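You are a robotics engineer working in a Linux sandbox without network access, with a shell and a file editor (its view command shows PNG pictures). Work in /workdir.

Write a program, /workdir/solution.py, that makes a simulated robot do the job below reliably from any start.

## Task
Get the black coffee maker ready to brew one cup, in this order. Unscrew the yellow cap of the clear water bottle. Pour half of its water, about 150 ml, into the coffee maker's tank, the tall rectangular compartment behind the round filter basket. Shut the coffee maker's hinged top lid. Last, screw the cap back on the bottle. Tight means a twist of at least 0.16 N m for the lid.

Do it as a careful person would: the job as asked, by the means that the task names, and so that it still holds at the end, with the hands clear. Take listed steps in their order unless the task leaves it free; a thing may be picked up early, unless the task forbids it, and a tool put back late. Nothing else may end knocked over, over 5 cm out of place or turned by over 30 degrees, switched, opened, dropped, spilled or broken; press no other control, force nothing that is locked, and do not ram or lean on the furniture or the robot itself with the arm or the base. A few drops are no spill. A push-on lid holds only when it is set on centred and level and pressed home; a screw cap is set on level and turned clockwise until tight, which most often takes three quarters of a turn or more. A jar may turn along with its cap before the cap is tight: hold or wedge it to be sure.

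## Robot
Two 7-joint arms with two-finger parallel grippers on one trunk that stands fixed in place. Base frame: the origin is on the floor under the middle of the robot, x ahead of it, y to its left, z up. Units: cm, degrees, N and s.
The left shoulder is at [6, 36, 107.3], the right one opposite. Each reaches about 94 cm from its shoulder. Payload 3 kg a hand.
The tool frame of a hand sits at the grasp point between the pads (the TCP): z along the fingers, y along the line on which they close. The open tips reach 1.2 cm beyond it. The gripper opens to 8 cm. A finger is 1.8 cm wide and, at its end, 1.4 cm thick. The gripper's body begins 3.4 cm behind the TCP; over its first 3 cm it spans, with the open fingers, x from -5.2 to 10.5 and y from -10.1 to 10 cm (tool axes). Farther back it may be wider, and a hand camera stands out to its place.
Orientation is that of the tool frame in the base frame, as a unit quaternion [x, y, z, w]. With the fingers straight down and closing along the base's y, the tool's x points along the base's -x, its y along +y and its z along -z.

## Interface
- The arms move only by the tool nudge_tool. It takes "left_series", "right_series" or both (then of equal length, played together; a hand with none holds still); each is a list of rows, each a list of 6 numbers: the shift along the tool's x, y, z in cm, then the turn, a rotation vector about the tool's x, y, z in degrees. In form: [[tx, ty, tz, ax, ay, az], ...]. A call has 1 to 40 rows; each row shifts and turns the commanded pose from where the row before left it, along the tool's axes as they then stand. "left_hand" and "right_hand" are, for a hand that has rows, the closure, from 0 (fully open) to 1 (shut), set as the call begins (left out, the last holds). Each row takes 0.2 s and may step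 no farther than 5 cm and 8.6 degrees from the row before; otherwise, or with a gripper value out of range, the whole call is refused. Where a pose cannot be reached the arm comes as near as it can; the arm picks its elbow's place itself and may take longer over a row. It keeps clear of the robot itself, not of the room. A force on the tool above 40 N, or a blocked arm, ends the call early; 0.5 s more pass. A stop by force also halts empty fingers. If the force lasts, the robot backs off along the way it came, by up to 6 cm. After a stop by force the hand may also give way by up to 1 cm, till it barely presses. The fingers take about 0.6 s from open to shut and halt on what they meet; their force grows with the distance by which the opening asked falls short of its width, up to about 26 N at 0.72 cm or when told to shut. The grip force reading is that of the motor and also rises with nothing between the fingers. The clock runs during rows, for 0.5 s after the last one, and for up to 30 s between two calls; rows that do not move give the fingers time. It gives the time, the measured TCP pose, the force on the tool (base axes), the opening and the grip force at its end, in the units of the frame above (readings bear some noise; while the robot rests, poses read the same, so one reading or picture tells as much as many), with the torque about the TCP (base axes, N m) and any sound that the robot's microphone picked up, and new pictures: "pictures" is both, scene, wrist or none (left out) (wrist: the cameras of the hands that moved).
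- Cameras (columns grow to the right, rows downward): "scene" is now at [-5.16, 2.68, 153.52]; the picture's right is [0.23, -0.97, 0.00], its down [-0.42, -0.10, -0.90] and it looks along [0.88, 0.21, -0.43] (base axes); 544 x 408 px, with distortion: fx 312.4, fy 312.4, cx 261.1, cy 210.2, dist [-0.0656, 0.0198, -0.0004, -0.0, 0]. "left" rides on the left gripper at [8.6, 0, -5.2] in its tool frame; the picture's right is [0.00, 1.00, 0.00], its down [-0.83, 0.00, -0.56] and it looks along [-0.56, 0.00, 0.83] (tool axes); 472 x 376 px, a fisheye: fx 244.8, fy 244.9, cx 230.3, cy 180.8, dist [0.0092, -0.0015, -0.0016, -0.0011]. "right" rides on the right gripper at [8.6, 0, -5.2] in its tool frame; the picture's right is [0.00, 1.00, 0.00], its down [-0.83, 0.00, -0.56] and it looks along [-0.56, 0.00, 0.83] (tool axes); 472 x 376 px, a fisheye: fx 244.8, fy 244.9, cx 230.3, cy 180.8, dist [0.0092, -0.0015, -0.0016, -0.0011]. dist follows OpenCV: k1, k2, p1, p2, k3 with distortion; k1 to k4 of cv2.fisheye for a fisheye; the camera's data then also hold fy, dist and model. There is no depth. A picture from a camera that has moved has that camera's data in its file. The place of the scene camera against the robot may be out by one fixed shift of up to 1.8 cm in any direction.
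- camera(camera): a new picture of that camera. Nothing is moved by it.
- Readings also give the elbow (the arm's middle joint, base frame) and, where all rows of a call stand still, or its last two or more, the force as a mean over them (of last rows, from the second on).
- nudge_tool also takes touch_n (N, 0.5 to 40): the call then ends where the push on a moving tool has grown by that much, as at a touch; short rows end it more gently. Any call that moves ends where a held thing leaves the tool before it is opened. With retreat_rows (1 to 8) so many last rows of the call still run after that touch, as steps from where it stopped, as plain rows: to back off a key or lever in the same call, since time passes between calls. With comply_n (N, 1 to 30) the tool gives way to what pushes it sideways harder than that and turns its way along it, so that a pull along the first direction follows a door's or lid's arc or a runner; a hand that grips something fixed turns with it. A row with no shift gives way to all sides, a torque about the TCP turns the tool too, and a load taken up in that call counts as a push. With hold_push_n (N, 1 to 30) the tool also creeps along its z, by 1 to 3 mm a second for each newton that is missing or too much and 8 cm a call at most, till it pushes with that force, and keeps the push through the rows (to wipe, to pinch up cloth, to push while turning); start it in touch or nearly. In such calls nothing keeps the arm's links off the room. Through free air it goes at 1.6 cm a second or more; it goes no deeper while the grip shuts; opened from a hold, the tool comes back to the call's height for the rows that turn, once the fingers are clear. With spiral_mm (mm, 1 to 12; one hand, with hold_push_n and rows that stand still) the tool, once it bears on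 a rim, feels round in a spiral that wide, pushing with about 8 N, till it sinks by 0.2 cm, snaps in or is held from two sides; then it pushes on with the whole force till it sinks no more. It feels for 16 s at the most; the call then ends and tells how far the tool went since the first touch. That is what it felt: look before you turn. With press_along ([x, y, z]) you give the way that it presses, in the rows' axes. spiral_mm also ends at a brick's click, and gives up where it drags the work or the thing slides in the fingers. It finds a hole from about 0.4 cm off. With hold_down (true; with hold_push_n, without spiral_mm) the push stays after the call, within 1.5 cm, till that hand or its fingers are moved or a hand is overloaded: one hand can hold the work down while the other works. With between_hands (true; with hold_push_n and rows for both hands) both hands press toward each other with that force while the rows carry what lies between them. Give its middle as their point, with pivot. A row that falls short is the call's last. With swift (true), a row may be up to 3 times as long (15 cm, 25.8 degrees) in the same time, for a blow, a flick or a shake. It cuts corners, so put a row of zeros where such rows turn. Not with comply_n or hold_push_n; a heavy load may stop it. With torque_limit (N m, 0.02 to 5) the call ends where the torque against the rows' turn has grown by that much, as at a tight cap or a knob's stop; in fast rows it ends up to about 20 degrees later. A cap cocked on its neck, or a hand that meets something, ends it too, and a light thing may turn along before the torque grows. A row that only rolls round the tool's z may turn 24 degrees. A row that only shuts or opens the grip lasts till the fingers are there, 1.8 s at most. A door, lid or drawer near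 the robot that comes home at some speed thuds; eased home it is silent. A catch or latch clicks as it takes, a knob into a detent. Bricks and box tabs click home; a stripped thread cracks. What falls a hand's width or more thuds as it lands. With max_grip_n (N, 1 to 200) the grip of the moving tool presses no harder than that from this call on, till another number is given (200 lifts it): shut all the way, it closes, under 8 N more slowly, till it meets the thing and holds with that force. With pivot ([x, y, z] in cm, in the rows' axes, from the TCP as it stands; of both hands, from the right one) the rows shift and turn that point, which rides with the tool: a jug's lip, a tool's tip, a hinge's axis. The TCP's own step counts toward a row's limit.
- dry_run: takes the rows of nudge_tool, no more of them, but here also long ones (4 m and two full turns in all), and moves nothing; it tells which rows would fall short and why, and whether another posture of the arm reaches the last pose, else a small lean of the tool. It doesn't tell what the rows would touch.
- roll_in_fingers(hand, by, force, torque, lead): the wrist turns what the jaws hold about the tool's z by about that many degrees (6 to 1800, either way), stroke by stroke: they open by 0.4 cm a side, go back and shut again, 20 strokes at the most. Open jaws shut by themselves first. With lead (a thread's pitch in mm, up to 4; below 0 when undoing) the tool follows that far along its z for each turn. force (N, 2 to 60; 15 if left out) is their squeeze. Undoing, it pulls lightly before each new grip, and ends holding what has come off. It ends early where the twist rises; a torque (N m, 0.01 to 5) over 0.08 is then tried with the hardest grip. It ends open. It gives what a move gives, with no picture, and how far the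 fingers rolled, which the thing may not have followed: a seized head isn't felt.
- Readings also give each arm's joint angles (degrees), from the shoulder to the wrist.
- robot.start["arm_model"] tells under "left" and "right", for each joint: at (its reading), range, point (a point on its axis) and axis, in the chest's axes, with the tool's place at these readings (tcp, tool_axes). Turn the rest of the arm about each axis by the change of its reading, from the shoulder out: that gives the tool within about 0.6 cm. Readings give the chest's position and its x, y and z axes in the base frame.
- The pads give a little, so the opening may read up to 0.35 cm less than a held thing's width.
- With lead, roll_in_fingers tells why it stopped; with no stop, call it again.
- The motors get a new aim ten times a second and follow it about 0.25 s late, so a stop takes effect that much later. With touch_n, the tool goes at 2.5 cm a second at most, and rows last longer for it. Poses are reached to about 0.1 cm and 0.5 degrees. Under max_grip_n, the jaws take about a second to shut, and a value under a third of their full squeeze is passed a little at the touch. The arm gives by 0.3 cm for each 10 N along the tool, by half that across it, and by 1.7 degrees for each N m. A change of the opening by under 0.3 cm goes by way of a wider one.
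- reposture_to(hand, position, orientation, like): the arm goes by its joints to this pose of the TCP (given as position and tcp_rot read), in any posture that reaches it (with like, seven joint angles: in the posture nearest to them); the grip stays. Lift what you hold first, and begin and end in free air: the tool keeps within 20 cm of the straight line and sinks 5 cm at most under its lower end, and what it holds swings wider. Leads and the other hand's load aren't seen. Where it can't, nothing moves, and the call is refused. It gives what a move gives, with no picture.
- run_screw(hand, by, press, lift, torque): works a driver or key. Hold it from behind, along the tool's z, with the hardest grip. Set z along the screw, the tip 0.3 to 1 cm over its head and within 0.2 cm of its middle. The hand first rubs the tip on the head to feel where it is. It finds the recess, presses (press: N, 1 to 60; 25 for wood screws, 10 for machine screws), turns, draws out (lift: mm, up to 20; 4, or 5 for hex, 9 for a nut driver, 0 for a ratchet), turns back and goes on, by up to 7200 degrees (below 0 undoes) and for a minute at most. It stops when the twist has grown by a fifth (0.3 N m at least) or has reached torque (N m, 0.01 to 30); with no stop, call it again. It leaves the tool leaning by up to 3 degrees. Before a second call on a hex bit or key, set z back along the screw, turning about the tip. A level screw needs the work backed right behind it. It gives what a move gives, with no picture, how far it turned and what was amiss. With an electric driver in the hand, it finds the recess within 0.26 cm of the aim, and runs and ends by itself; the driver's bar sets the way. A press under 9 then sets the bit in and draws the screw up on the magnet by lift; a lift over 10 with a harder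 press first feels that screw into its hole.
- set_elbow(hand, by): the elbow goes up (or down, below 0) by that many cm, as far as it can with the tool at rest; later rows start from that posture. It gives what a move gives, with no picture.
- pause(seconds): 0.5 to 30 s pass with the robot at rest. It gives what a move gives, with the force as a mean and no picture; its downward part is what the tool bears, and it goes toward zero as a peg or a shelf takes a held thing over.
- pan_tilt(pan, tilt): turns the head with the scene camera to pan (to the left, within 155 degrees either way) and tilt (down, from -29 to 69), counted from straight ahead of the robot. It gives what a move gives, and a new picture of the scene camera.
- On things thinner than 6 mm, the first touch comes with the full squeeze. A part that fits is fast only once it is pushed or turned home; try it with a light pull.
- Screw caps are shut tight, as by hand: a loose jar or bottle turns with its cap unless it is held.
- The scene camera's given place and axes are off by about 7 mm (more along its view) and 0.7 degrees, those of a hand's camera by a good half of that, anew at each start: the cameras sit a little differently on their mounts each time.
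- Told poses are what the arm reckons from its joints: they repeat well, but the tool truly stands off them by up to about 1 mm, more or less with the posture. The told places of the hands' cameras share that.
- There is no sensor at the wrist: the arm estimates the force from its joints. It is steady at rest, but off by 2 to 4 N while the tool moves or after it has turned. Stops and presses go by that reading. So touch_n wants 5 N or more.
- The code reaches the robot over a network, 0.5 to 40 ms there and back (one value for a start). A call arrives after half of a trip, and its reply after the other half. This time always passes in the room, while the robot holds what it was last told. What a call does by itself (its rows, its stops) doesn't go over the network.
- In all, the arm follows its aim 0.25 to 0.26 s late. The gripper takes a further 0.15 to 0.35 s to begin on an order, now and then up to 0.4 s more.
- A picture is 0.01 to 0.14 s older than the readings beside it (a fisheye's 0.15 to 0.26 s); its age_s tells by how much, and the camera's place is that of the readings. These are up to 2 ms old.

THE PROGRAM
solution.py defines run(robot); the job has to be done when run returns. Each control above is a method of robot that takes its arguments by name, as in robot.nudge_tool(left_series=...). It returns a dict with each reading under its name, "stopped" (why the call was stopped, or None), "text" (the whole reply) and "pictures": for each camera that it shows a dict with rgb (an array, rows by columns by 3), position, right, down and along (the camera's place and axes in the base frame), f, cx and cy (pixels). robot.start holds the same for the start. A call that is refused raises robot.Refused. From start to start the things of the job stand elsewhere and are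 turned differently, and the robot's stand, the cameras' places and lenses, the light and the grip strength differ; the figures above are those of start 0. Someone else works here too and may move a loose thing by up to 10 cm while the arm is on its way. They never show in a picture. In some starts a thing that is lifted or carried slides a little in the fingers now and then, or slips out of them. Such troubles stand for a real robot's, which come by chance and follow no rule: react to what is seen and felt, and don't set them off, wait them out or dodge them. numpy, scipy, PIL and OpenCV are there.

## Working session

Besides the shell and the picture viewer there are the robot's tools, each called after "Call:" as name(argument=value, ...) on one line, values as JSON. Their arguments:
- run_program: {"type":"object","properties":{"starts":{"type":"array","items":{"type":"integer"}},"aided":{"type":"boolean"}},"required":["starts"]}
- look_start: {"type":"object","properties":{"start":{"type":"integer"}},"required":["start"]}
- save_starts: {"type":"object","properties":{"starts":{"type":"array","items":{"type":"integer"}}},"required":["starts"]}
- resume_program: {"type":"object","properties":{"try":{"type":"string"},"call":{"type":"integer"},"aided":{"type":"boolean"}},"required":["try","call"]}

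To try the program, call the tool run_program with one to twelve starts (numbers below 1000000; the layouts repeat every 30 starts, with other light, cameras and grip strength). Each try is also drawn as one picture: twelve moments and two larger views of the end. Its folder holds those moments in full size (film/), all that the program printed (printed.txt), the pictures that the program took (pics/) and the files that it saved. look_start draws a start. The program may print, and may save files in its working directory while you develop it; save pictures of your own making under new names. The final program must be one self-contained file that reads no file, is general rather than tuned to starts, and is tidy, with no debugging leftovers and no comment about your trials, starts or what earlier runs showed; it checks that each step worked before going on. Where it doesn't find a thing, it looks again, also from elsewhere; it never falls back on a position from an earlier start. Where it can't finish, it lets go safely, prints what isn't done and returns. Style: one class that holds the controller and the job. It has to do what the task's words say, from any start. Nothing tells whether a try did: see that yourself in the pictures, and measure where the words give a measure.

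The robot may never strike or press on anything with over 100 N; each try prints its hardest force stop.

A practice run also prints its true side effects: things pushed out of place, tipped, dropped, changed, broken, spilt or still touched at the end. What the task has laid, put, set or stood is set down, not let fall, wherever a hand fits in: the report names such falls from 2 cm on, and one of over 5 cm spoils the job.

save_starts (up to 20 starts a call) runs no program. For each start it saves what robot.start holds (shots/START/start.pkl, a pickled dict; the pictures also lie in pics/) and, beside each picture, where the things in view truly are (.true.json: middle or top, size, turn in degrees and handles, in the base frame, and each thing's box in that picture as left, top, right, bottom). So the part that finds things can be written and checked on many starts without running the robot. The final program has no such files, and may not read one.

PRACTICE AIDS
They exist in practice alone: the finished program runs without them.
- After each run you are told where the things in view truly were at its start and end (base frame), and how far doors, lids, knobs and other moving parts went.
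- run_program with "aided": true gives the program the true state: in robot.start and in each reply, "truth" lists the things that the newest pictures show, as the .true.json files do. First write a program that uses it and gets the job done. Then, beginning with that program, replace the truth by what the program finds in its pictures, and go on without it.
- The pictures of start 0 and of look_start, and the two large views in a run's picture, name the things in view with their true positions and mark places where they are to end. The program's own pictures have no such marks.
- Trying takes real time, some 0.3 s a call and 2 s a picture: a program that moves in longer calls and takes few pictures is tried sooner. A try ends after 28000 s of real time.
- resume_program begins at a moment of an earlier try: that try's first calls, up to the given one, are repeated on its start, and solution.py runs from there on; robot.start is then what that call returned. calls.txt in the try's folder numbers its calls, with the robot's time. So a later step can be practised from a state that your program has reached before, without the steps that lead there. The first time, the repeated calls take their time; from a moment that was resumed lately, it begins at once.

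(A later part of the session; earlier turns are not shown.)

Call:
run_program(starts=[4,11], aided=true)

```text
start 4: the program ran to its end; ended at 187 s after 47 calls; force stops 0; side effects: none; picture: runs/007_start4/film.png
truly, at the start (base frame, cm): water bottle middle [55.1, -9.0, 102.0], turned -13.0 degrees; coffee maker middle [65.9, 12.0, 106.6], turned -90.0 degrees; coffee maker lid middle [66.1, 21.7, 130.0], turned to 100.0 degrees (shut 0.0, open 100.0); lid middle [55.1, -9.0, 112.4], turned -13.0 degrees
truly, at the end (base frame, cm): water bottle middle [55.1, -8.9, 102.0], turned -13.0 degrees; coffee maker middle [65.9, 12.0, 106.6], turned -90.0 degrees; coffee maker lid middle [66.1, 12.0, 122.7], turned to -0.0 degrees (shut 0.0, open 100.0); lid middle [55.1, -8.9, 112.4], turned 78.0 degrees; coffee pot middle [60.4, 9.9, 102.7], turned -125.0 degrees
truly, parts that move: coffee maker lid turns from 0 (shut) to 100 (open) degrees: 100 at the start, -0 to 100 on the way, -0 at the end; coffee maker switch turns from 0 (shut) to 16 (open) degrees: 0 at the start, 0 to 0 on the way, 0 at the end
top -0.0 {}
41 go err 0.05 0.00 t 172.3 left [49.91, -5.32, 119.18] F [2.0, -2.8, 0.2] T [0.4, 0.15, -0.26] gap 7.96 0.1 q [32.4, 0.8, 10.9, 102.4, -0.1, 66.6, -40.4] stop None
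   # 42 end  | water bottle [52.1, -7.3, 102.8] tilt 10 yaw -21.0 inhand [0.86 0.01 0.53] | lid [50.8, -6.1, 113.0] tilt 10 yaw 68.0 top -0.0 {}
42 go err 0.06 0.26 t 176.5 left [35.96, 25.02, 135.96] F [3.3, -0.4, 1.8] T [0.45, 0.49, -0.19] gap 7.96 0.0 q [24.8, -35.2, -2.8, 108.7, -1.4, 106.5, 22.1] stop None
   # 43 end  | water bottle [55.0, -9.0, 103.1] tilt 0 yaw -13.0 inhand [0.77 0.06 0.5 ] | lid [55.0, -9.0, 113.4] tilt 0 yaw 77.0 top -0.0 {}
43 go err 0.07 0.24 t 179.2 right [55.02, -9.36, 103.95] F [-1.0, 1.1, 0.7] T [-0.42, 0.27, -0.04] gap 6.29 31.9 q [-10.2, 5.2, 21.8, 134.8, 95.9, 69.4, -139.3] stop None
   # 44 end  | water bottle [55.1, -9.0, 102.1] tilt 0 yaw -13.0 inhand [0.77 0.04 0.46] | lid [55.2, -9.0, 112.4] tilt 0 yaw 77.0 top -0.0 {'stopped': "stopped in row 10 (right hand): the force on the tool changed by as much as was asked; the commanded pose now lies on the row's line, as far along as the tool got", 'stopped in row 10 (right hand)': "the force on the tool changed by as much as was asked; the commanded pose now lies on the row's line, as far along as the tool got"}
44 go err 0.48 0.24 t 181.7 right [55.11, -9.32, 102.94] F [0.0, 0.2, 0.3] T [0.0, 0.05, 0.18] gap 6.29 31.9 q [-10.0, 6.7, 21.7, 134.6, 96.0, 69.0, -140.6] stop stopped in row 10 (right hand): the force on the tool changed by as much as was asked; the commanded pose now lies on the row's line, as far along as the tool got
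   # 45 end  | water bottle [55.1, -8.9, 102.0] tilt 0 yaw -13.0 inhand [0.85 0.06 0.57] | lid [55.1, -8.9, 112.4] tilt 0 yaw 78.0 top -0.0 {}
45 still t 183.4 right [55.12, -9.32, 102.93] F [0.1, -2.0, -0.2] T [0.01, -0.03, 0.23] gap 7.99 0.0 q [-10.1, 7.1, 21.6, 134.3, 95.7, 69.8, -140.8] stop None
   # 46 end  | water bottle [55.1, -8.9, 102.0] tilt 0 yaw -13.0 | lid [55.1, -8.9, 112.4] tilt 0 yaw 78.0 top -0.0 {}
46 go err 0.07 0.30 t 185.2 right [54.18, -18.19, 104.44] F [-1.9, -0.9, -0.6] T [0.1, -0.04, -0.1] gap 7.99 0.0 q [-16.3, 2.3, 15.3, 137.8, 87.2, 79.0, -139.2] stop None
   # 47 end  | water bottle [55.1, -8.9, 102.0] tilt 0 yaw -13.0 | lid [55.1, -8.9, 112.4] tilt 0 yaw 78.0 top -0.0 {}
47 go err 0.06 0.37 t 186.9 right [53.73, -23.02, 123.31] F [-1.7, -1.3, -0.2] T [0.07, -0.26, -0.08] gap 7.99 0.0 q [-18.3, -18.2, 15.6, 121.0, 50.6, 79.6, -98.3] stop None

start 11: the program ran to its end; ended at 191 s after 47 calls; force stops 0; side effects: none; picture: runs/007_start11/film.png
truly, at the start (base frame, cm): water bottle middle [83.2, -6.6, 102.0], turned -76.0 degrees; coffee maker middle [70.9, 7.0, 106.6], turned -90.0 degrees; coffee maker lid middle [71.1, 16.7, 130.0], turned to 100.0 degrees (shut 0.0, open 100.0)
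truly, at the end (base frame, cm): water bottle middle [83.3, -6.5, 102.0], turned -76.0 degrees; coffee maker middle [70.9, 7.0, 106.6], turned -90.0 degrees; coffee maker lid middle [71.1, 7.0, 122.7], turned to -0.0 degrees (shut 0.0, open 100.0); lid middle [83.3, -6.5, 112.4], turned 9.0 degrees; coffee maker plug middle [91.1, -7.1, 93.5], turned -93.0 degrees; coffee maker cord middle [87.7, -1.7, 95.8]; coffee pot middle [65.4, 4.9, 102.7], turned -125.0 degrees
truly, parts that move: coffee maker lid turns from 0 (shut) to 100 (open) degrees: 100 at the start, -0 to 100 on the way, -0 at the end; coffee maker switch turns from 0 (shut) to 16 (open) degrees: 0 at the start, 0 to 0 on the way, 0 at the end
0.09 0.01 6.2 ] top -0.0 {}
41 go err 0.06 0.00 t 174.0 left [55.1, -10.33, 118.61] F [-0.9, 0.5, -0.1] T [0.0, -0.07, 0.03] gap 7.95 0.1 q [38.5, 14.8, 5.7, 85.0, -1.5, 70.3, -50.4] stop None
   # 42 end  | water bottle [57.2, -12.3, 102.3] tilt 10 yaw -77.0 inhand [1.38 0.02 0.69] | lid [55.9, -11.0, 112.5] tilt 10 yaw 8.0 top -0.0 {}
42 go err 0.12 0.32 t 178.7 left [36.1, 25.06, 135.96] F [-0.9, 1.0, -1.1] T [-0.23, 0.03, -0.13] gap 7.95 0.0 q [37.5, -35.9, -10.0, 108.5, -5.9, 106.7, 27.5] stop None
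   # 43 end  | water bottle [83.2, -6.6, 102.5] tilt 0 yaw -76.0 inhand [1.38 0.09 0.59] | lid [83.3, -6.6, 112.9] tilt 0 yaw 9.0 top -0.0 {}
43 go err 0.04 0.28 t 184.0 right [83.21, -6.95, 103.96] F [-2.1, -4.0, -3.4] T [0.53, -0.09, 0.22] gap 6.32 28.8 q [-10.4, 50.4, 33.1, 74.2, 71.0, 50.0, -116.0] stop None
   # 44 end  | water bottle [83.3, -6.5, 102.0] tilt 0 yaw -76.0 inhand [1.4  0.02 0.69] | lid [83.3, -6.5, 112.4] tilt 0 yaw 9.0 top -0.0 {'stopped': "stopped in row 7 (right hand): the force on the tool changed by as much as was asked; the commanded pose now lies on the row's line, as far along as the tool got", 'stopped in row 7 (right hand)': "the force on the tool changed by as much as was asked; the commanded pose now lies on the row's line, as far along as the tool got"}
44 go err 1.00 0.16 t 185.9 right [83.22, -6.92, 103.5] F [0.0, 0.0, 0.9] T [-0.01, 0.18, 0.09] gap 6.35 28.7 q [-10.4, 50.8, 33.1, 74.1, 71.0, 49.9, -116.4] stop stopped in row 7 (right hand): the force on the tool changed by as much as was asked; the commanded pose now lies on the row's line, as far along as the tool got
   # 45 end  | water bottle [83.3, -6.5, 102.0] tilt 0 yaw -76.0 inhand [1.4  0.03 0.69] | lid [83.3, -6.5, 112.4] tilt 0 yaw 9.0 top -0.0 {}
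45 still t 187.6 right [83.22, -6.92, 103.5] F [0.1, 0.0, 0.8] T [-0.03, 0.07, 0.03] gap 8.0 0.0 q [-10.4, 50.8, 33.1, 74.1, 71.1, 49.9, -116.4] stop None
   # 46 end  | water bottle [83.3, -6.5, 102.0] tilt 0 yaw -76.0 | lid [83.3, -6.5, 112.4] tilt 0 yaw 9.0 top -0.0 {}
46 go err 0.12 0.52 t 189.3 right [81.1, -15.59, 105.11] F [0.1, 1.7, 0.2] T [-0.1, 0.23, -0.06] gap 8.0 0.0 q [-20.3, 43.4, 33.1, 83.9, 71.6, 57.0, -118.7] stop None
   # 47 end  | water bottle [83.3, -6.5, 102.0] tilt 0 yaw -76.0 | lid [83.3, -6.5, 112.4] tilt 0 yaw 9.0 top -0.0 {}
47 go err 0.07 0.27 t 191.0 right [79.74, -20.28, 124.02] F [0.5, 2.0, -0.4] T [-0.23, -0.02, -0.06] gap 8.0 0.0 q [-9.9, 30.7, 19.2, 62.9, 33.7, 73.5, -75.9] stop None
```

```bash
cd /workdir; cat > dev/sh.sh <<'EOF'
#!/bin/bash
grep -v "^[0-9]" $1/printed.txt | sed -e 's/water bottle/B/; s/^ *# //; s/ {}//; s/stopped in row.*//; s/  */ /g' | cut -c1-${2:-210}
EOF
chmod +x dev/sh.sh; dev/sh.sh runs/007_start11 330; dev/sh.sh runs/007_start4 400| grep -A1 "screw\|seat"; grep "^2[3-8] " runs/007_start11/printed.txt | cut -c1-200
```

```text
1 look | B [83.2, -6.6, 102.0] tilt 0 yaw -76.0 top 100.0
2 look | B [83.2, -6.6, 102.0] tilt 0 yaw -76.0 top 100.0
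3 look | B [83.2, -6.6, 102.0] tilt 0 yaw -76.0 top 100.0
4 look | B [83.2, -6.6, 102.0] tilt 0 yaw -76.0 top 100.0
5 above | B [83.2, -6.6, 102.0] tilt 0 yaw -76.0 | lid [83.2, -6.6, 112.4] tilt 0 yaw -76.0 top 100.0
6 pre | B [83.2, -6.6, 102.0] tilt 0 yaw -76.0 | lid [83.2, -6.6, 112.4] tilt 0 yaw -76.0 top 100.0
7 in | B [83.2, -6.6, 102.0] tilt 0 yaw -76.0 inhand [ 0.9 -0.05 0.54] | lid [83.2, -6.6, 112.4] tilt 0 yaw -76.0 top 100.0
8 grip | B [83.1, -6.6, 102.0] tilt 0 yaw -76.0 inhand [0.92 0.09 0.52] | lid [83.1, -6.6, 112.4] tilt 0 yaw -76.0 top 100.0
9 lift | B [83.1, -6.6, 103.5] tilt 0 yaw -76.0 inhand [0.83 0.09 0.51] | lid [83.1, -6.6, 113.8] tilt 0 yaw -76.0 top 100.0
10 work | B [57.1, -12.2, 102.9] tilt 10 yaw -77.0 inhand [0.88 0.01 0.56] | lid [55.8, -11.0, 113.1] tilt 10 yaw -77.0 top 100.0
11 caplook | B [57.1, -12.2, 102.9] tilt 10 yaw -77.0 inhand [0.91 0.04 0.56] | lid [55.8, -10.9, 113.1] tilt 10 yaw -77.0 inhand [0.02 0.05 5.55] top 100.0
12 caplook | B [57.1, -12.2, 102.9] tilt 10 yaw -77.0 inhand [0.92 0.02 0.56] | lid [55.8, -10.9, 113.1] tilt 10 yaw -77.0 inhand [-0.05 0.08 5.54] top 100.0
13 oncap | B [57.1, -12.2, 102.9] tilt 10 yaw -77.0 inhand [0.92 0.02 0.56] | lid [55.8, -10.9, 113.1] tilt 10 yaw -77.0 inhand [ 0.02 -0. 0.68] top 100.0
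14 unscrew | B [57.1, -12.2, 102.9] tilt 10 yaw -77.0 inhand [0.92 0.02 0.56] | lid [55.8, -10.9, 113.9] tilt 9 yaw -156.0 inhand [-0.02 -0.03 0.66] top 100.0 {'stopped': 'it has come off its thread and is still held', 'fingers rolled': -280.0, 'strokes': 3}
15 unscrew | B [57.1, -12.2, 102.9] tilt 10 yaw -77.0 inhand [0.92 0.02 0.56] | lid [55.2, -10.4, 117.8] tilt 9 yaw -156.0 inhand [-0.03 0.04 0.7 ] top 100.0
16 gauge0 | B [81.0, -12.0, 103.6] tilt 0 yaw -77.0 inhand [0.83 0.04 0.52] | lid [55.2, -10.4, 117.8] tilt 9 yaw -156.0 inhand [-0. 0.04 0.7 ] top 100.0
17 capdown | B [81.0, -12.0, 103.5] tilt 0 yaw -77.0 inhand [0.9 0.02 0.51] | lid [58.4, -13.4, 92.9] tilt 0 yaw -165.0 inhand [-0.06 0.05 0.68] top 100.0
18 capdown | B [81.0, -12.0, 103.5] tilt 0 yaw -77.0 inhand [0.9 0.01 0.5 ] | lid [58.5, -13.5, 92.1] tilt 0 yaw -165.0 inhand [-0.02 -0.04 0.63] top 100.0
19 capdown | B [81.0, -12.0, 103.5] tilt 0 yaw -77.0 inhand [0.9 0.01 0.5 ] | lid [58.5, -13.5, 92.0] tilt 0 yaw -165.0 inhand [-0.01 -0.03 0.71] top 100.0
20 capdown | B [81.0, -12.0, 103.5] tilt 0 yaw -77.0 inhand [0.89 0.01 0.49] | lid [58.5, -13.5, 92.0] tilt 0 yaw -165.0 inhand [-0.07 -0.12 6.12] top 100.0
21 away | B [81.0, -11.9, 103.5] tilt 0 yaw -77.0 inhand [0.89 0.03 0.59] | lid [58.5, -13.5, 92.0] tilt 0 yaw -165.0 top 100.0
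22 pour0 | B [82.2, -12.4, 119.0] tilt 45 yaw -116.0 inhand [1.12 0.13 0.58] | lid [58.5, -13.5, 92.0] tilt 0 yaw -165.0 top 100.0
23 pour1 | B [81.5, -7.6, 124.6] tilt 78 yaw -154.0 inhand [1.17 0.12 0.61] | lid [58.5, -13.5, 92.0] tilt 0 yaw -165.0 top 100.0
24 pour2 | B [81.4, -7.7, 126.3] tilt 91 yaw -172.0 inhand [1.16 0.07 0.64] | lid [58.5, -13.5, 92.0] tilt 0 yaw -165.0 top 100.0
tilt 90.36372793458449
25 gauge1 | B [81.0, -11.9, 103.0] tilt 1 yaw -76.0 inhand [1.38 0.02 0.65] | lid [58.5, -13.5, 92.0] tilt 0 yaw -165.0 top 100.0
26 lid0 | B [81.0, -11.9, 103.0] tilt 1 yaw -76.0 inhand [1.37 0.04 0.67] | lid [58.5, -13.5, 92.0] tilt 0 yaw -165.0 top 100.0
27 lid1 | B [81.0, -11.9, 103.0] tilt 1 yaw -76.0 inhand [1.38 0.02 0.64] | lid [58.5, -13.5, 92.0] tilt 0 yaw -165.0 top 9.1
28 lid2 | B [81.0, -11.9, 103.0] tilt 1 yaw -76.0 inhand [1.38 0.02 0.65] | lid [58.5, -13.5, 92.0] tilt 0 yaw -165.0 top -0.0 {'stopped': "
29 lid3 | B [81.0, -11.9, 103.0] tilt 1 yaw -76.0 inhand [1.38 0.02 0.63] | lid [58.5, -13.5, 92.0] tilt 0 yaw -165.0 top -0.0
30 capfind | B [81.0, -11.9, 103.0] tilt 1 yaw -76.0 inhand [1.38 0.02 0.66] | lid [58.5, -13.5, 92.0] tilt 0 yaw -165.0 inhand [ 0.02 -0.18 6.35] top -0.0
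31 cappick | B [81.0, -11.9, 103.0] tilt 1 yaw -76.0 inhand [1.37 0.02 0.66] | lid [58.5, -13.5, 92.0] tilt 0 yaw -165.0 inhand [ 0.01 -0.04 0.74] top -0.0
32 cappick | B [81.0, -11.9, 103.0] tilt 1 yaw -76.0 inhand [1.38 0.02 0.65] | lid [58.5, -13.5, 92.1] tilt 0 yaw -165.0 inhand [ 0.02 -0.03 0.65] top -0.0
33 capup | B [81.0, -11.8, 103.0] tilt 1 yaw -76.0 inhand [1.37 0.04 0.7 ] | lid [55.3, -10.4, 117.5] tilt 10 yaw -171.0 inhand [-0.01 -0.03 0.7 ] top -0.0
34 work2 | B [57.2, -12.3, 102.4] tilt 10 yaw -77.0 inhand [1.36 0.03 0.68] | lid [55.3, -10.4, 117.5] tilt 10 yaw -171.0 inhand [-0. -0.03 0.74] top -0.0
35 neck | B [57.2, -12.3, 102.4] tilt 10 yaw -77.0 inhand [1.37 0.03 0.66] | lid [55.3, -10.4, 117.5] tilt 10 yaw -171.0 inhand [-0. -0.03 0.74] top -0.0
36 neck | B [57.2, -12.2, 102.4] tilt 10 yaw -77.0 inhand [1.34 0.05 0.75] | lid [55.3, -10.4, 117.5] tilt 10 yaw 109.0 inhand [-0.07 -0.01 0.71] top -0.0
37 seat | B [57.2, -12.2, 102.4] tilt 10 yaw -77.0 inhand [1.34 0.05 0.75] | lid [55.7, -10.7, 114.3] tilt 9 yaw 109.0 inhand [-0. 0.06 0.74] top -0.0
38 seat | B [57.2, -12.2, 102.3] tilt 9 yaw -77.0 inhand [1.36 0.07 0.75] | lid [55.8, -10.8, 113.4] tilt 9 yaw 109.0 inhand [0. 0.03 0.71] top -0.0 {'stopped': "
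height 0.8743358382231381
39 screw | B [57.2, -12.3, 102.3] tilt 10 yaw -77.0 inhand [1.39 0.03 0.66] | lid [55.9, -11.0, 112.5] tilt 10 yaw 8.0 inhand [ 0.13 -0. 1.2 ] top -0.0 {'stopped': 'the twist at the wrist rose to the torque asked for', 'fingers rolled': 450.0, 'strokes': 5}
height 0.445482362417082
40 screw | B [57.2, -12.3, 102.3] tilt 10 yaw -77.0 inhand [1.38 0.03 0.67] | lid [55.9, -11.0, 112.5] tilt 10 yaw 8.0 inhand [ 0.13 -0. 1.2 ] top -0.0
41 screw | B [57.2, -12.3, 102.3] tilt 10 yaw -77.0 inhand [1.38 0.03 0.67] | lid [55.9, -11.0, 112.5] tilt 10 yaw 8.0 inhand [0.09 0.01 6.2 ] top -0.0
42 end | B [57.2, -12.3, 102.3] tilt 10 yaw -77.0 inhand [1.38 0.02 0.69] | lid [55.9, -11.0, 112.5] tilt 10 yaw 8.0 top -0.0
43 end | B [83.2, -6.6, 102.5] tilt 0 yaw -76.0 inhand [1.38 0.09 0.59] | lid [83.3, -6.6, 112.9] tilt 0 yaw 9.0 top -0.0
44 end | B [83.3, -6.5, 102.0] tilt 0 yaw -76.0 inhand [1.4 0.02 0.69] | lid [83.3, -6.5, 112.4] tilt 0 yaw 9.0 top -0.0 {'stopped': "
45 end | B [83.3, -6.5, 102.0] tilt 0 yaw -76.0 inhand [1.4 0.03 0.69] | lid [83.3, -6.5, 112.4] tilt 0 yaw 9.0 top -0.0
46 end | B [83.3, -6.5, 102.0] tilt 0 yaw -76.0 | lid [83.3, -6.5, 112.4] tilt 0 yaw 9.0 top -0.0
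47 end | B [83.3, -6.5, 102.0] tilt 0 yaw -76.0 | lid [83.3, -6.5, 112.4] tilt 0 yaw 9.0 top -0.0
14 unscrew | B [52.1, -7.2, 102.9] tilt 10 yaw -21.0 inhand [0.84 0.01 0.56] | lid [50.7, -5.9, 113.9] tilt 9 yaw -111.0 inhand [-0.07 0.01 0.61] top 100.0 {'stopped': 'it has come off its thread and is still held', 'fingers rolled': -270.0, 'strokes': 3}
15 unscrew | B [52.1, -7.2, 102.9] tilt 10 yaw -21.0 inhand [0.84 0.01 0.56] | lid [50.2, -5.4, 117.9] tilt 9 yaw -111.0 inhand [-0.06 -0.01 0.59] top 100.0
16 gauge0 | B [75.9, -7.0, 103.5] tilt 0 yaw -22.0 inhand [0.81 0.03 0.46] | lid [50.2, -5.4, 117.8] tilt 9 yaw -111.0 inhand [-0.09 0.05 0.67] top 100.0
--
37 seat | B [52.1, -7.3, 102.9] tilt 10 yaw -21.0 inhand [ 0.86 -0.02 0.51] | lid [50.5, -5.7, 114.8] tilt 10 yaw 159.0 inhand [0.04 0.01 0.72] top -0.0
38 seat | B [52.1, -7.3, 102.8] tilt 10 yaw -21.0 inhand [ 0.86 -0. 0.5 ] | lid [50.7, -5.9, 114.0] tilt 10 yaw 159.0 inhand [-0.07 0.01 0.66] top -0.0 {'stopped': "
height 0.9615097078929713
39 screw | B [52.1, -7.3, 102.9] tilt 10 yaw -21.0 inhand [ 0.78 -0.02 0.5 ] | lid [50.8, -6.1, 113.1] tilt 10 yaw 68.0 inhand [-0.01 0.07 1.2 ] top -0.0 {'stopped': 'the twist at the wrist rose to the torque asked for', 'fingers rolled': 441.0, 'strokes': 5}
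height 0.5743936788661401
40 screw | B [52.1, -7.3, 102.9] tilt 10 yaw -21.0 inhand [ 0.78 -0.02 0.49] | lid [50.8, -6.1, 113.1] tilt 10 yaw 68.0 inhand [-0.01 0.07 1.19] top -0.0
41 screw | B [52.1, -7.3, 102.9] tilt 10 yaw -21.0 inhand [ 0.78 -0.02 0.49] | lid [50.7, -6.1, 113.1] tilt 10 yaw 68.0 inhand [-0.02 -0. 6.18] top -0.0
42 end | B [52.1, -7.3, 102.8] tilt 10 yaw -21.0 inhand [0.86 0.01 0.53] | lid [50.8, -6.1, 113.0] tilt 10 yaw 68.0 top -0.0
23 go err 0.14 0.28 t 78.4 right [81.01, -6.5, 125.15] F [-1.0, -0.9, -5.7] T [0.81, -0.25, 0.08] gap 6.35 28.7 q [52.3, 26.2, -37.9, 87.0, -11.4, 13.9, -51.0] stop None
24 go err 0.15 0.38 t 86.9 right [80.85, -6.52, 126.56] F [-0.7, -1.0, -3.9] T [0.36, -0.17, 0.11] gap 6.35 28.9 q [57.5, 27.7, -44.8, 84.6, -20.7, 18.1, -50.4] stop None
25 go err 0.08 0.28 t 93.0 right [80.92, -12.29, 104.47] F [-2.2, -2.8, -3.8] T [0.51, 0.05, 0.18] gap 6.35 28.9 q [-18.4, 44.2, 34.9, 84.4, 73.1, 52.5, -120.0] stop None
26 go err 0.09 0.39 t 96.7 left [63.96, 23.64, 131.94] F [-2.5, 0.7, -1.2] T [0.12, -0.28, 0.18] gap 0.0 23.2 q [87.0, -47.3, -62.3, 123.9, 52.5, 18.6, -7.7] stop None
27 go err 0.07 0.38 t 102.2 left [63.91, 4.55, 126.6] F [1.1, -0.4, 0.3] T [0.22, -0.04, -0.01] gap 0.0 22.8 q [64.3, 0.2, -34.1, 100.9, -12.1, 48.0, 38.6] stop None
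28 go err 1.56 0.26 t 106.4 left [63.91, 3.82, 124.86] F [-2.4, -0.9, -1.2] T [0.0, -0.35, 0.11] gap 0.0 22.3 q [64.5, 3.2, -33.0, 98.9, -18.5, 52.1, 39.9] stop stopped in row 18 (left hand): the forc
```

Call:
run_program(starts=[0,1,2,3,5,8,10,13,14,15,18,19], aided=true)

```text
start 0: the program ran to its end; ended at 170 s after 47 calls; force stops 0; side effects: water bottle/cap on the floor; picture: runs/008_start0/film.png
truly, at the start (base frame, cm): water bottle middle [82.0, -9.4, 102.0], turned -166.0 degrees; coffee maker middle [70.9, 7.0, 106.6], turned -90.0 degrees; coffee maker lid middle [71.1, 16.7, 130.0], turned to 100.0 degrees (shut 0.0, open 100.0)
truly, at the end (base frame, cm): water bottle middle [82.2, -11.5, 102.0], turned -167.0 degrees; coffee maker middle [70.9, 7.0, 106.6], turned -90.0 degrees; coffee maker lid middle [71.1, 7.0, 122.7], turned to -0.0 degrees (shut 0.0, open 100.0); coffee maker plug middle [91.0, -7.0, 93.5], turned -90.0 degrees; coffee pot middle [65.4, 5.0, 102.7], turned -125.0 degrees; coffee maker cord middle [88.0, -2.5, 92.5]
truly, parts that move: coffee maker lid turns from 0 (shut) to 100 (open) degrees: 100 at the start, -0 to 100 on the way, -0 at the end; coffee maker switch turns from 0 (shut) to 16 (open) degrees: 0 at the start, 0 to 0 on the way, 0 at the end
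3.9 left [55.91, -10.77, 114.02] F [-0.2, -0.9, 0.0] T [0.07, 0.0, 0.02] gap 8.01 0.3 q [54.4, 16.8, -13.1, 89.3, 4.4, 64.1, -12.8] stop None
   # 41 screw  | water bottle [57.2, -12.5, 102.3] tilt 16 yaw -172.0 inhand [ 1.71 -0.04  0.48] top -0.0 {}
41 go err 0.03 0.00 t 155.0 left [55.17, -10.16, 118.94] F [0.2, -0.3, -1.5] T [0.08, 0.05, -0.09] gap 8.01 0.0 q [54.1, 14.7, -12.8, 85.0, 3.6, 70.4, -12.3] stop None
   # 42 end  | water bottle [57.2, -12.5, 102.3] tilt 16 yaw -172.0 inhand [ 1.71 -0.03  0.49] top -0.0 {}
42 go err 0.11 0.41 t 158.7 left [35.96, 25.07, 135.93] F [-1.1, -1.0, 1.8] T [0.05, -0.17, 0.22] gap 8.01 0.1 q [54.2, -38.6, -18.7, 108.3, -11.8, 108.1, 35.3] stop None
   # 43 end  | water bottle [81.9, -9.6, 102.3] tilt 9 yaw -172.0 inhand [1.72 0.04 0.44] top -0.0 {}
43 go err 0.11 0.23 t 163.4 right [81.91, -9.74, 104.07] F [-0.7, 2.6, -0.4] T [0.05, 0.15, -0.37] gap 6.32 25.2 q [-12.9, 45.6, 31.4, 80.8, 75.7, 51.3, -119.5] stop None
   # 44 end  | water bottle [81.9, -9.6, 102.3] tilt 9 yaw -172.0 inhand [1.72 0.04 0.45] top -0.0 {'stopped': "stopped in row 3 (right hand): the force on the tool changed by as much as was asked; the commanded pose now lies on the row's line, as far along as the tool got", 'stopped in row 3 (right hand)': "the force on the tool changed by as much as was asked; the commanded pose now lies on the row's line, as far along as the tool got"}
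44 go err 1.61 0.23 t 164.6 right [81.91, -9.75, 104.07] F [0.6, 1.0, 0.6] T [-0.09, -0.08, -0.04] gap 6.32 25.7 q [-13.0, 45.6, 31.4, 80.8, 75.7, 51.3, -119.5] stop stopped in row 3 (right hand): the force on the tool changed by as much as was asked; the commanded pose now lies on the row's line, as far along as the tool got
   # 45 end  | water bottle [82.6, -10.3, 102.2] tilt 6 yaw -167.0 inhand [ 1.91 -0.83  0.01] top -0.0 {}
45 still t 166.3 right [81.9, -9.76, 104.08] F [0.5, 1.0, 0.6] T [-0.21, 0.07, 0.07] gap 8.01 0.0 q [-13.0, 45.6, 31.4, 80.8, 75.7, 51.4, -119.5] stop None
   # 46 end  | water bottle [82.2, -11.5, 102.0] tilt 0 yaw -167.0 top -0.0 {}
46 go err 0.05 0.16 t 168.1 right [79.55, -18.29, 105.63] F [0.4, 1.1, 0.5] T [-0.21, -0.07, 0.17] gap 8.01 0.0 q [-22.1, 38.3, 30.7, 89.8, 75.8, 58.8, -121.3] stop None
   # 47 end  | water bottle [82.2, -11.5, 102.0] tilt 0 yaw -167.0 top -0.0 {}
47 go err 0.09 0.25 t 169.9 right [78.18, -23.11, 124.52] F [-0.3, 0.5, 1.5] T [-0.24, 0.15, 0.21] gap 8.01 0.0 q [-13.0, 25.4, 18.7, 70.0, 36.1, 72.6, -78.3] stop None

start 1: the program ran to its end; ended at 178 s after 47 calls; force stops 0; side effects: none; picture: runs/008_start1/film.png
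truly, at the start (base frame, cm): water bottle middle [78.8, -22.0, 102.0], turned 112.0 degrees; coffee maker middle [70.9, 12.0, 106.6], turned -90.0 degrees; coffee maker lid middle [71.1, 21.7, 130.0], turned to 100.0 degrees (shut 0.0, open 100.0)
truly, at the end (base frame, cm): water bottle middle [78.9, -21.9, 102.0], turned 111.0 degrees; coffee maker middle [70.9, 12.0, 106.6], turned -90.0 degrees; coffee maker lid middle [71.1, 12.0, 122.7], turned to -0.0 degrees (shut 0.0, open 100.0); lid middle [78.9, -21.9, 112.4], turned 16.0 degrees
truly, parts that move: coffee maker lid turns from 0 (shut) to 100 (open) degrees: 100 at the start, -0 to 100 on the way, -0 at the end; coffee maker switch turns from 0 (shut) to 16 (open) degrees: 0 at the start, 0 to 0 on the way, 0 at the end

41 go err 0.07 0.00 t 161.8 left [54.95, -5.57, 118.61] F [0.9, -0.3, -1.4] T [0.02, -0.06, -0.31] gap 8.0 0.1 q [40.3, 8.5, 0.3, 93.3, -0.9, 68.6, -46.3] stop None
   # 42 end  | water bottle [57.0, -7.3, 102.8] tilt 10 yaw 120.0 inhand [0.91 0.07 0.54] | lid [55.7, -6.2, 113.0] tilt 10 yaw 26.0 top -0.0 {}
42 go err 0.10 0.26 t 166.2 left [35.99, 25.04, 135.91] F [-0.5, -0.4, -0.6] T [0.05, -0.1, -0.27] gap 8.0 0.1 q [37.4, -36.0, -9.8, 108.7, -5.9, 106.8, 27.9] stop None
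   # 43 end  | water bottle [78.8, -21.8, 103.1] tilt 0 yaw 111.0 inhand [0.86 0.04 0.54] | lid [78.8, -21.8, 113.4] tilt 0 yaw 16.0 top -0.0 {}
43 go err 0.11 0.19 t 170.3 right [78.68, -22.17, 104.04] F [2.0, 2.0, -3.6] T [-0.12, 0.03, 0.53] gap 6.15 30.0 q [-21.3, 33.0, 25.2, 97.8, 87.2, 56.7, -128.1] stop None
   # 44 end  | water bottle [78.9, -21.9, 102.1] tilt 0 yaw 111.0 inhand [0.84 0.01 0.48] | lid [78.9, -21.9, 112.4] tilt 0 yaw 16.0 top -0.0 {'stopped': "stopped in row 10 (right hand): the force on the tool changed by as much as was asked; the commanded pose now lies on the row's line, as far along as the tool got", 'stopped in row 10 (right hand)': "the force on the tool changed by as much as was asked; the commanded pose now lies on the row's line, as far along as the tool got"}
44 go err 0.51 0.16 t 172.7 right [78.77, -22.21, 103.01] F [0.8, 0.8, 1.9] T [-0.19, -0.08, 0.04] gap 6.15 30.5 q [-21.2, 34.2, 25.0, 97.5, 87.2, 56.7, -129.0] stop stopped in row 10 (right hand): the force on the tool changed by as much as was asked; the commanded pose now lies on the row's line, as far along as the tool got
   # 45 end  | water bottle [78.9, -21.9, 102.0] tilt 0 yaw 111.0 inhand [0.93 0.01 0.5 ] | lid [78.9, -21.9, 112.4] tilt 0 yaw 16.0 top -0.0 {}
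45 still t 174.4 right [78.77, -22.21, 103.0] F [0.8, 0.2, 1.5] T [-0.06, -0.04, 0.11] gap 7.96 0.0 q [-21.2, 34.2, 25.0, 97.5, 87.2, 56.7, -129.0] stop None
   # 46 end  | water bottle [78.9, -21.9, 102.0] tilt 0 yaw 111.0 | lid [78.9, -21.9, 112.4] tilt 0 yaw 16.0 top -0.0 {}
46 go err 0.09 0.00 t 176.2 right [75.09, -30.34, 104.57] F [-0.1, -0.7, 2.7] T [-0.2, 0.19, 0.05] gap 7.96 0.0 q [-28.7, 27.4, 22.5, 104.7, 84.8, 65.3, -129.2] stop None
   # 47 end  | water bottle [78.9, -21.9, 102.0] tilt 0 yaw 111.0 | lid [78.9, -21.9, 112.4] tilt 0 yaw 16.0 top -0.0 {}
47 go err 0.14 0.52 t 177.9 right [73.22, -34.72, 123.42] F [0.3, -0.8, -0.2] T [0.27, -0.12, -0.06] gap 7.96 0.0 q [-22.5, 12.2, 15.1, 88.7, 42.1, 70.7, -85.0] stop None

start 2: the program ran to its end; ended at 210 s after 53 calls; force stops 1, the hardest at 45 N; side effects: water bottle/cap on the floor; picture: runs/008_start2/film.png
truly, at the start (base frame, cm): water bottle middle [85.2, -24.8, 102.0], turned 81.0 degrees; coffee maker middle [70.9, 2.0, 106.6], turned -90.0 degrees; coffee maker lid middle [71.1, 11.7, 130.0], turned to 100.0 degrees (shut 0.0, open 100.0)
truly, at the end (base frame, cm): water bottle middle [83.1, -27.1, 102.0], turned 78.0 degrees; coffee maker middle [70.9, 2.0, 106.6], turned -90.0 degrees; coffee maker lid middle [71.1, 2.0, 122.7], turned to -0.0 degrees (shut 0.0, open 100.0); coffee pot middle [65.4, 0.0, 102.7], turned -125.0 degrees; coffee maker switch middle [57.8, 1.9, 93.6], turned to 0.0 degrees (shut 0.0, open 16.0); coffee maker cord middle [84.8, -8.8, 93.1]; coffee maker plug middle [91.0, -12.0, 93.5], turned -89.0 degrees
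truly, parts that move: coffee maker lid turns from 0 (shut) to 100 (open) degrees: 100 at the start, -0 to 100 on the way, -0 at the end; coffee maker switch turns from 0 (shut) to 16 (open) degrees: 0 at the start, 0 to 0 on the way, 0 at the end
4 0.91 t 196.6 left [57.41, -20.21, 118.79] F [-0.8, 0.8, -3.9] T [-0.21, -0.34, -0.18] gap 7.99 0.1 q [25.7, 47.4, 51.3, 44.2, -38.8, 90.4, -209.6] stop None
   # 48 end  | water bottle [60.2, -23.0, 103.3] tilt 19 yaw 84.0 inhand [0.86 0.13 0.57] top -0.0 {'stops so far': '1, the hardest at 45 N'}
48 go err 51.30 82.99 t 198.6 left [56.08, -19.2, 119.43] F [1.1, 0.8, -0.7] T [0.03, 0.04, -0.2] gap 7.99 0.0 q [17.1, 70.5, 110.1, 48.8, -91.6, 109.7, -209.0] stop None
   # 49 end  | water bottle [85.1, -24.6, 103.0] tilt 17 yaw 79.0 inhand [0.99 0.07 0.53] top -0.0 {'stops so far': '1, the hardest at 45 N'}
49 go err 0.14 0.36 t 202.9 right [85.0, -24.94, 104.07] F [-0.1, -1.0, -5.4] T [0.15, -0.48, -0.04] gap 6.28 36.2 q [-17.5, 42.1, 20.9, 82.5, 83.8, 56.0, -122.1] stop None
   # 50 end  | water bottle [85.1, -24.7, 102.3] tilt 17 yaw 79.0 inhand [0.94 0.01 0.54] top -0.0 {'stopped': "stopped in row 9 (right hand): the force on the tool changed by as much as was asked; the commanded pose now lies on the row's line, as far along as the tool got", 'stops so far': '1, the hardest at 45 N', 'stopped in row 9 (right hand)': "the force on the tool changed by as much as was asked; the commanded pose now lies on the row's line, as far along as the tool got"}
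50 go err 0.82 0.36 t 205.2 right [84.94, -25.03, 103.32] F [-0.4, 0.5, -2.1] T [0.06, 0.1, -0.04] gap 6.28 35.5 q [-17.6, 42.7, 20.9, 82.6, 84.0, 56.0, -122.9] stop stopped in row 9 (right hand): the force on the tool changed by as much as was asked; the commanded pose now lies on the row's line, as far along as the tool got
   # 51 end  | water bottle [84.7, -25.5, 102.3] tilt 12 yaw 78.0 inhand [ 1.1   0.01 -0.32] top -0.0 {'stops so far': '1, the hardest at 45 N'}
51 still t 206.9 right [84.93, -25.05, 103.33] F [-0.1, -0.2, 1.9] T [-0.02, 0.13, 0.03] gap 7.97 0.0 q [-17.6, 42.7, 20.9, 82.6, 83.9, 56.0, -122.8] stop None
   # 52 end  | water bottle [83.1, -27.1, 102.0] tilt 0 yaw 78.0 inhand [1.83 0.69 6.62] top -0.0 {'stops so far': '1, the hardest at 45 N'}
52 go err 0.07 0.64 t 208.6 right [80.86, -32.94, 104.91] F [0.1, 1.1, -0.5] T [0.0, 0.02, -0.09] gap 7.97 0.0 q [-25.5, 35.3, 19.5, 91.9, 83.4, 63.5, -124.2] stop None
   # 53 end  | water bottle [83.1, -27.1, 102.0] tilt 0 yaw 78.0 top -0.0 {'stops so far': '1, the hardest at 45 N'}
53 go err 0.06 0.22 t 210.3 right [78.62, -37.34, 123.69] F [-0.7, 0.9, 1.0] T [-0.24, 0.07, -0.1] gap 7.97 0.0 q [-17.1, 23.1, 8.4, 73.0, 41.1, 73.3, -81.3] stop None

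start 3: the program ran to its end; ended at 194 s after 47 calls; force stops 0; side effects: none; picture: runs/008_start3/film.png
truly, at the start (base frame, cm): water bottle middle [83.7, -26.8, 102.0], turned 71.0 degrees; coffee maker middle [70.9, 7.0, 106.6], turned -90.0 degrees; coffee maker lid middle [71.1, 16.7, 130.0], turned to 100.0 degrees (shut 0.0, open 100.0)
truly, at the end (base frame, cm): water bottle middle [83.8, -26.7, 102.0], turned 77.0 degrees; coffee maker middle [70.9, 7.0, 106.6], turned -90.0 degrees; coffee maker lid middle [71.1, 7.0, 122.7], turned to -0.0 degrees (shut 0.0, open 100.0); lid middle [83.8, -26.7, 112.4], turned 151.0 degrees
truly, parts that move: coffee maker lid turns from 0 (shut) to 100 (open) degrees: 100 at the start, -0 to 100 on the way, -0 at the end; coffee maker switch turns from 0 (shut) to 16 (open) degrees: 0 at the start, 0 to 0 on the way, -0 at the end
 {}
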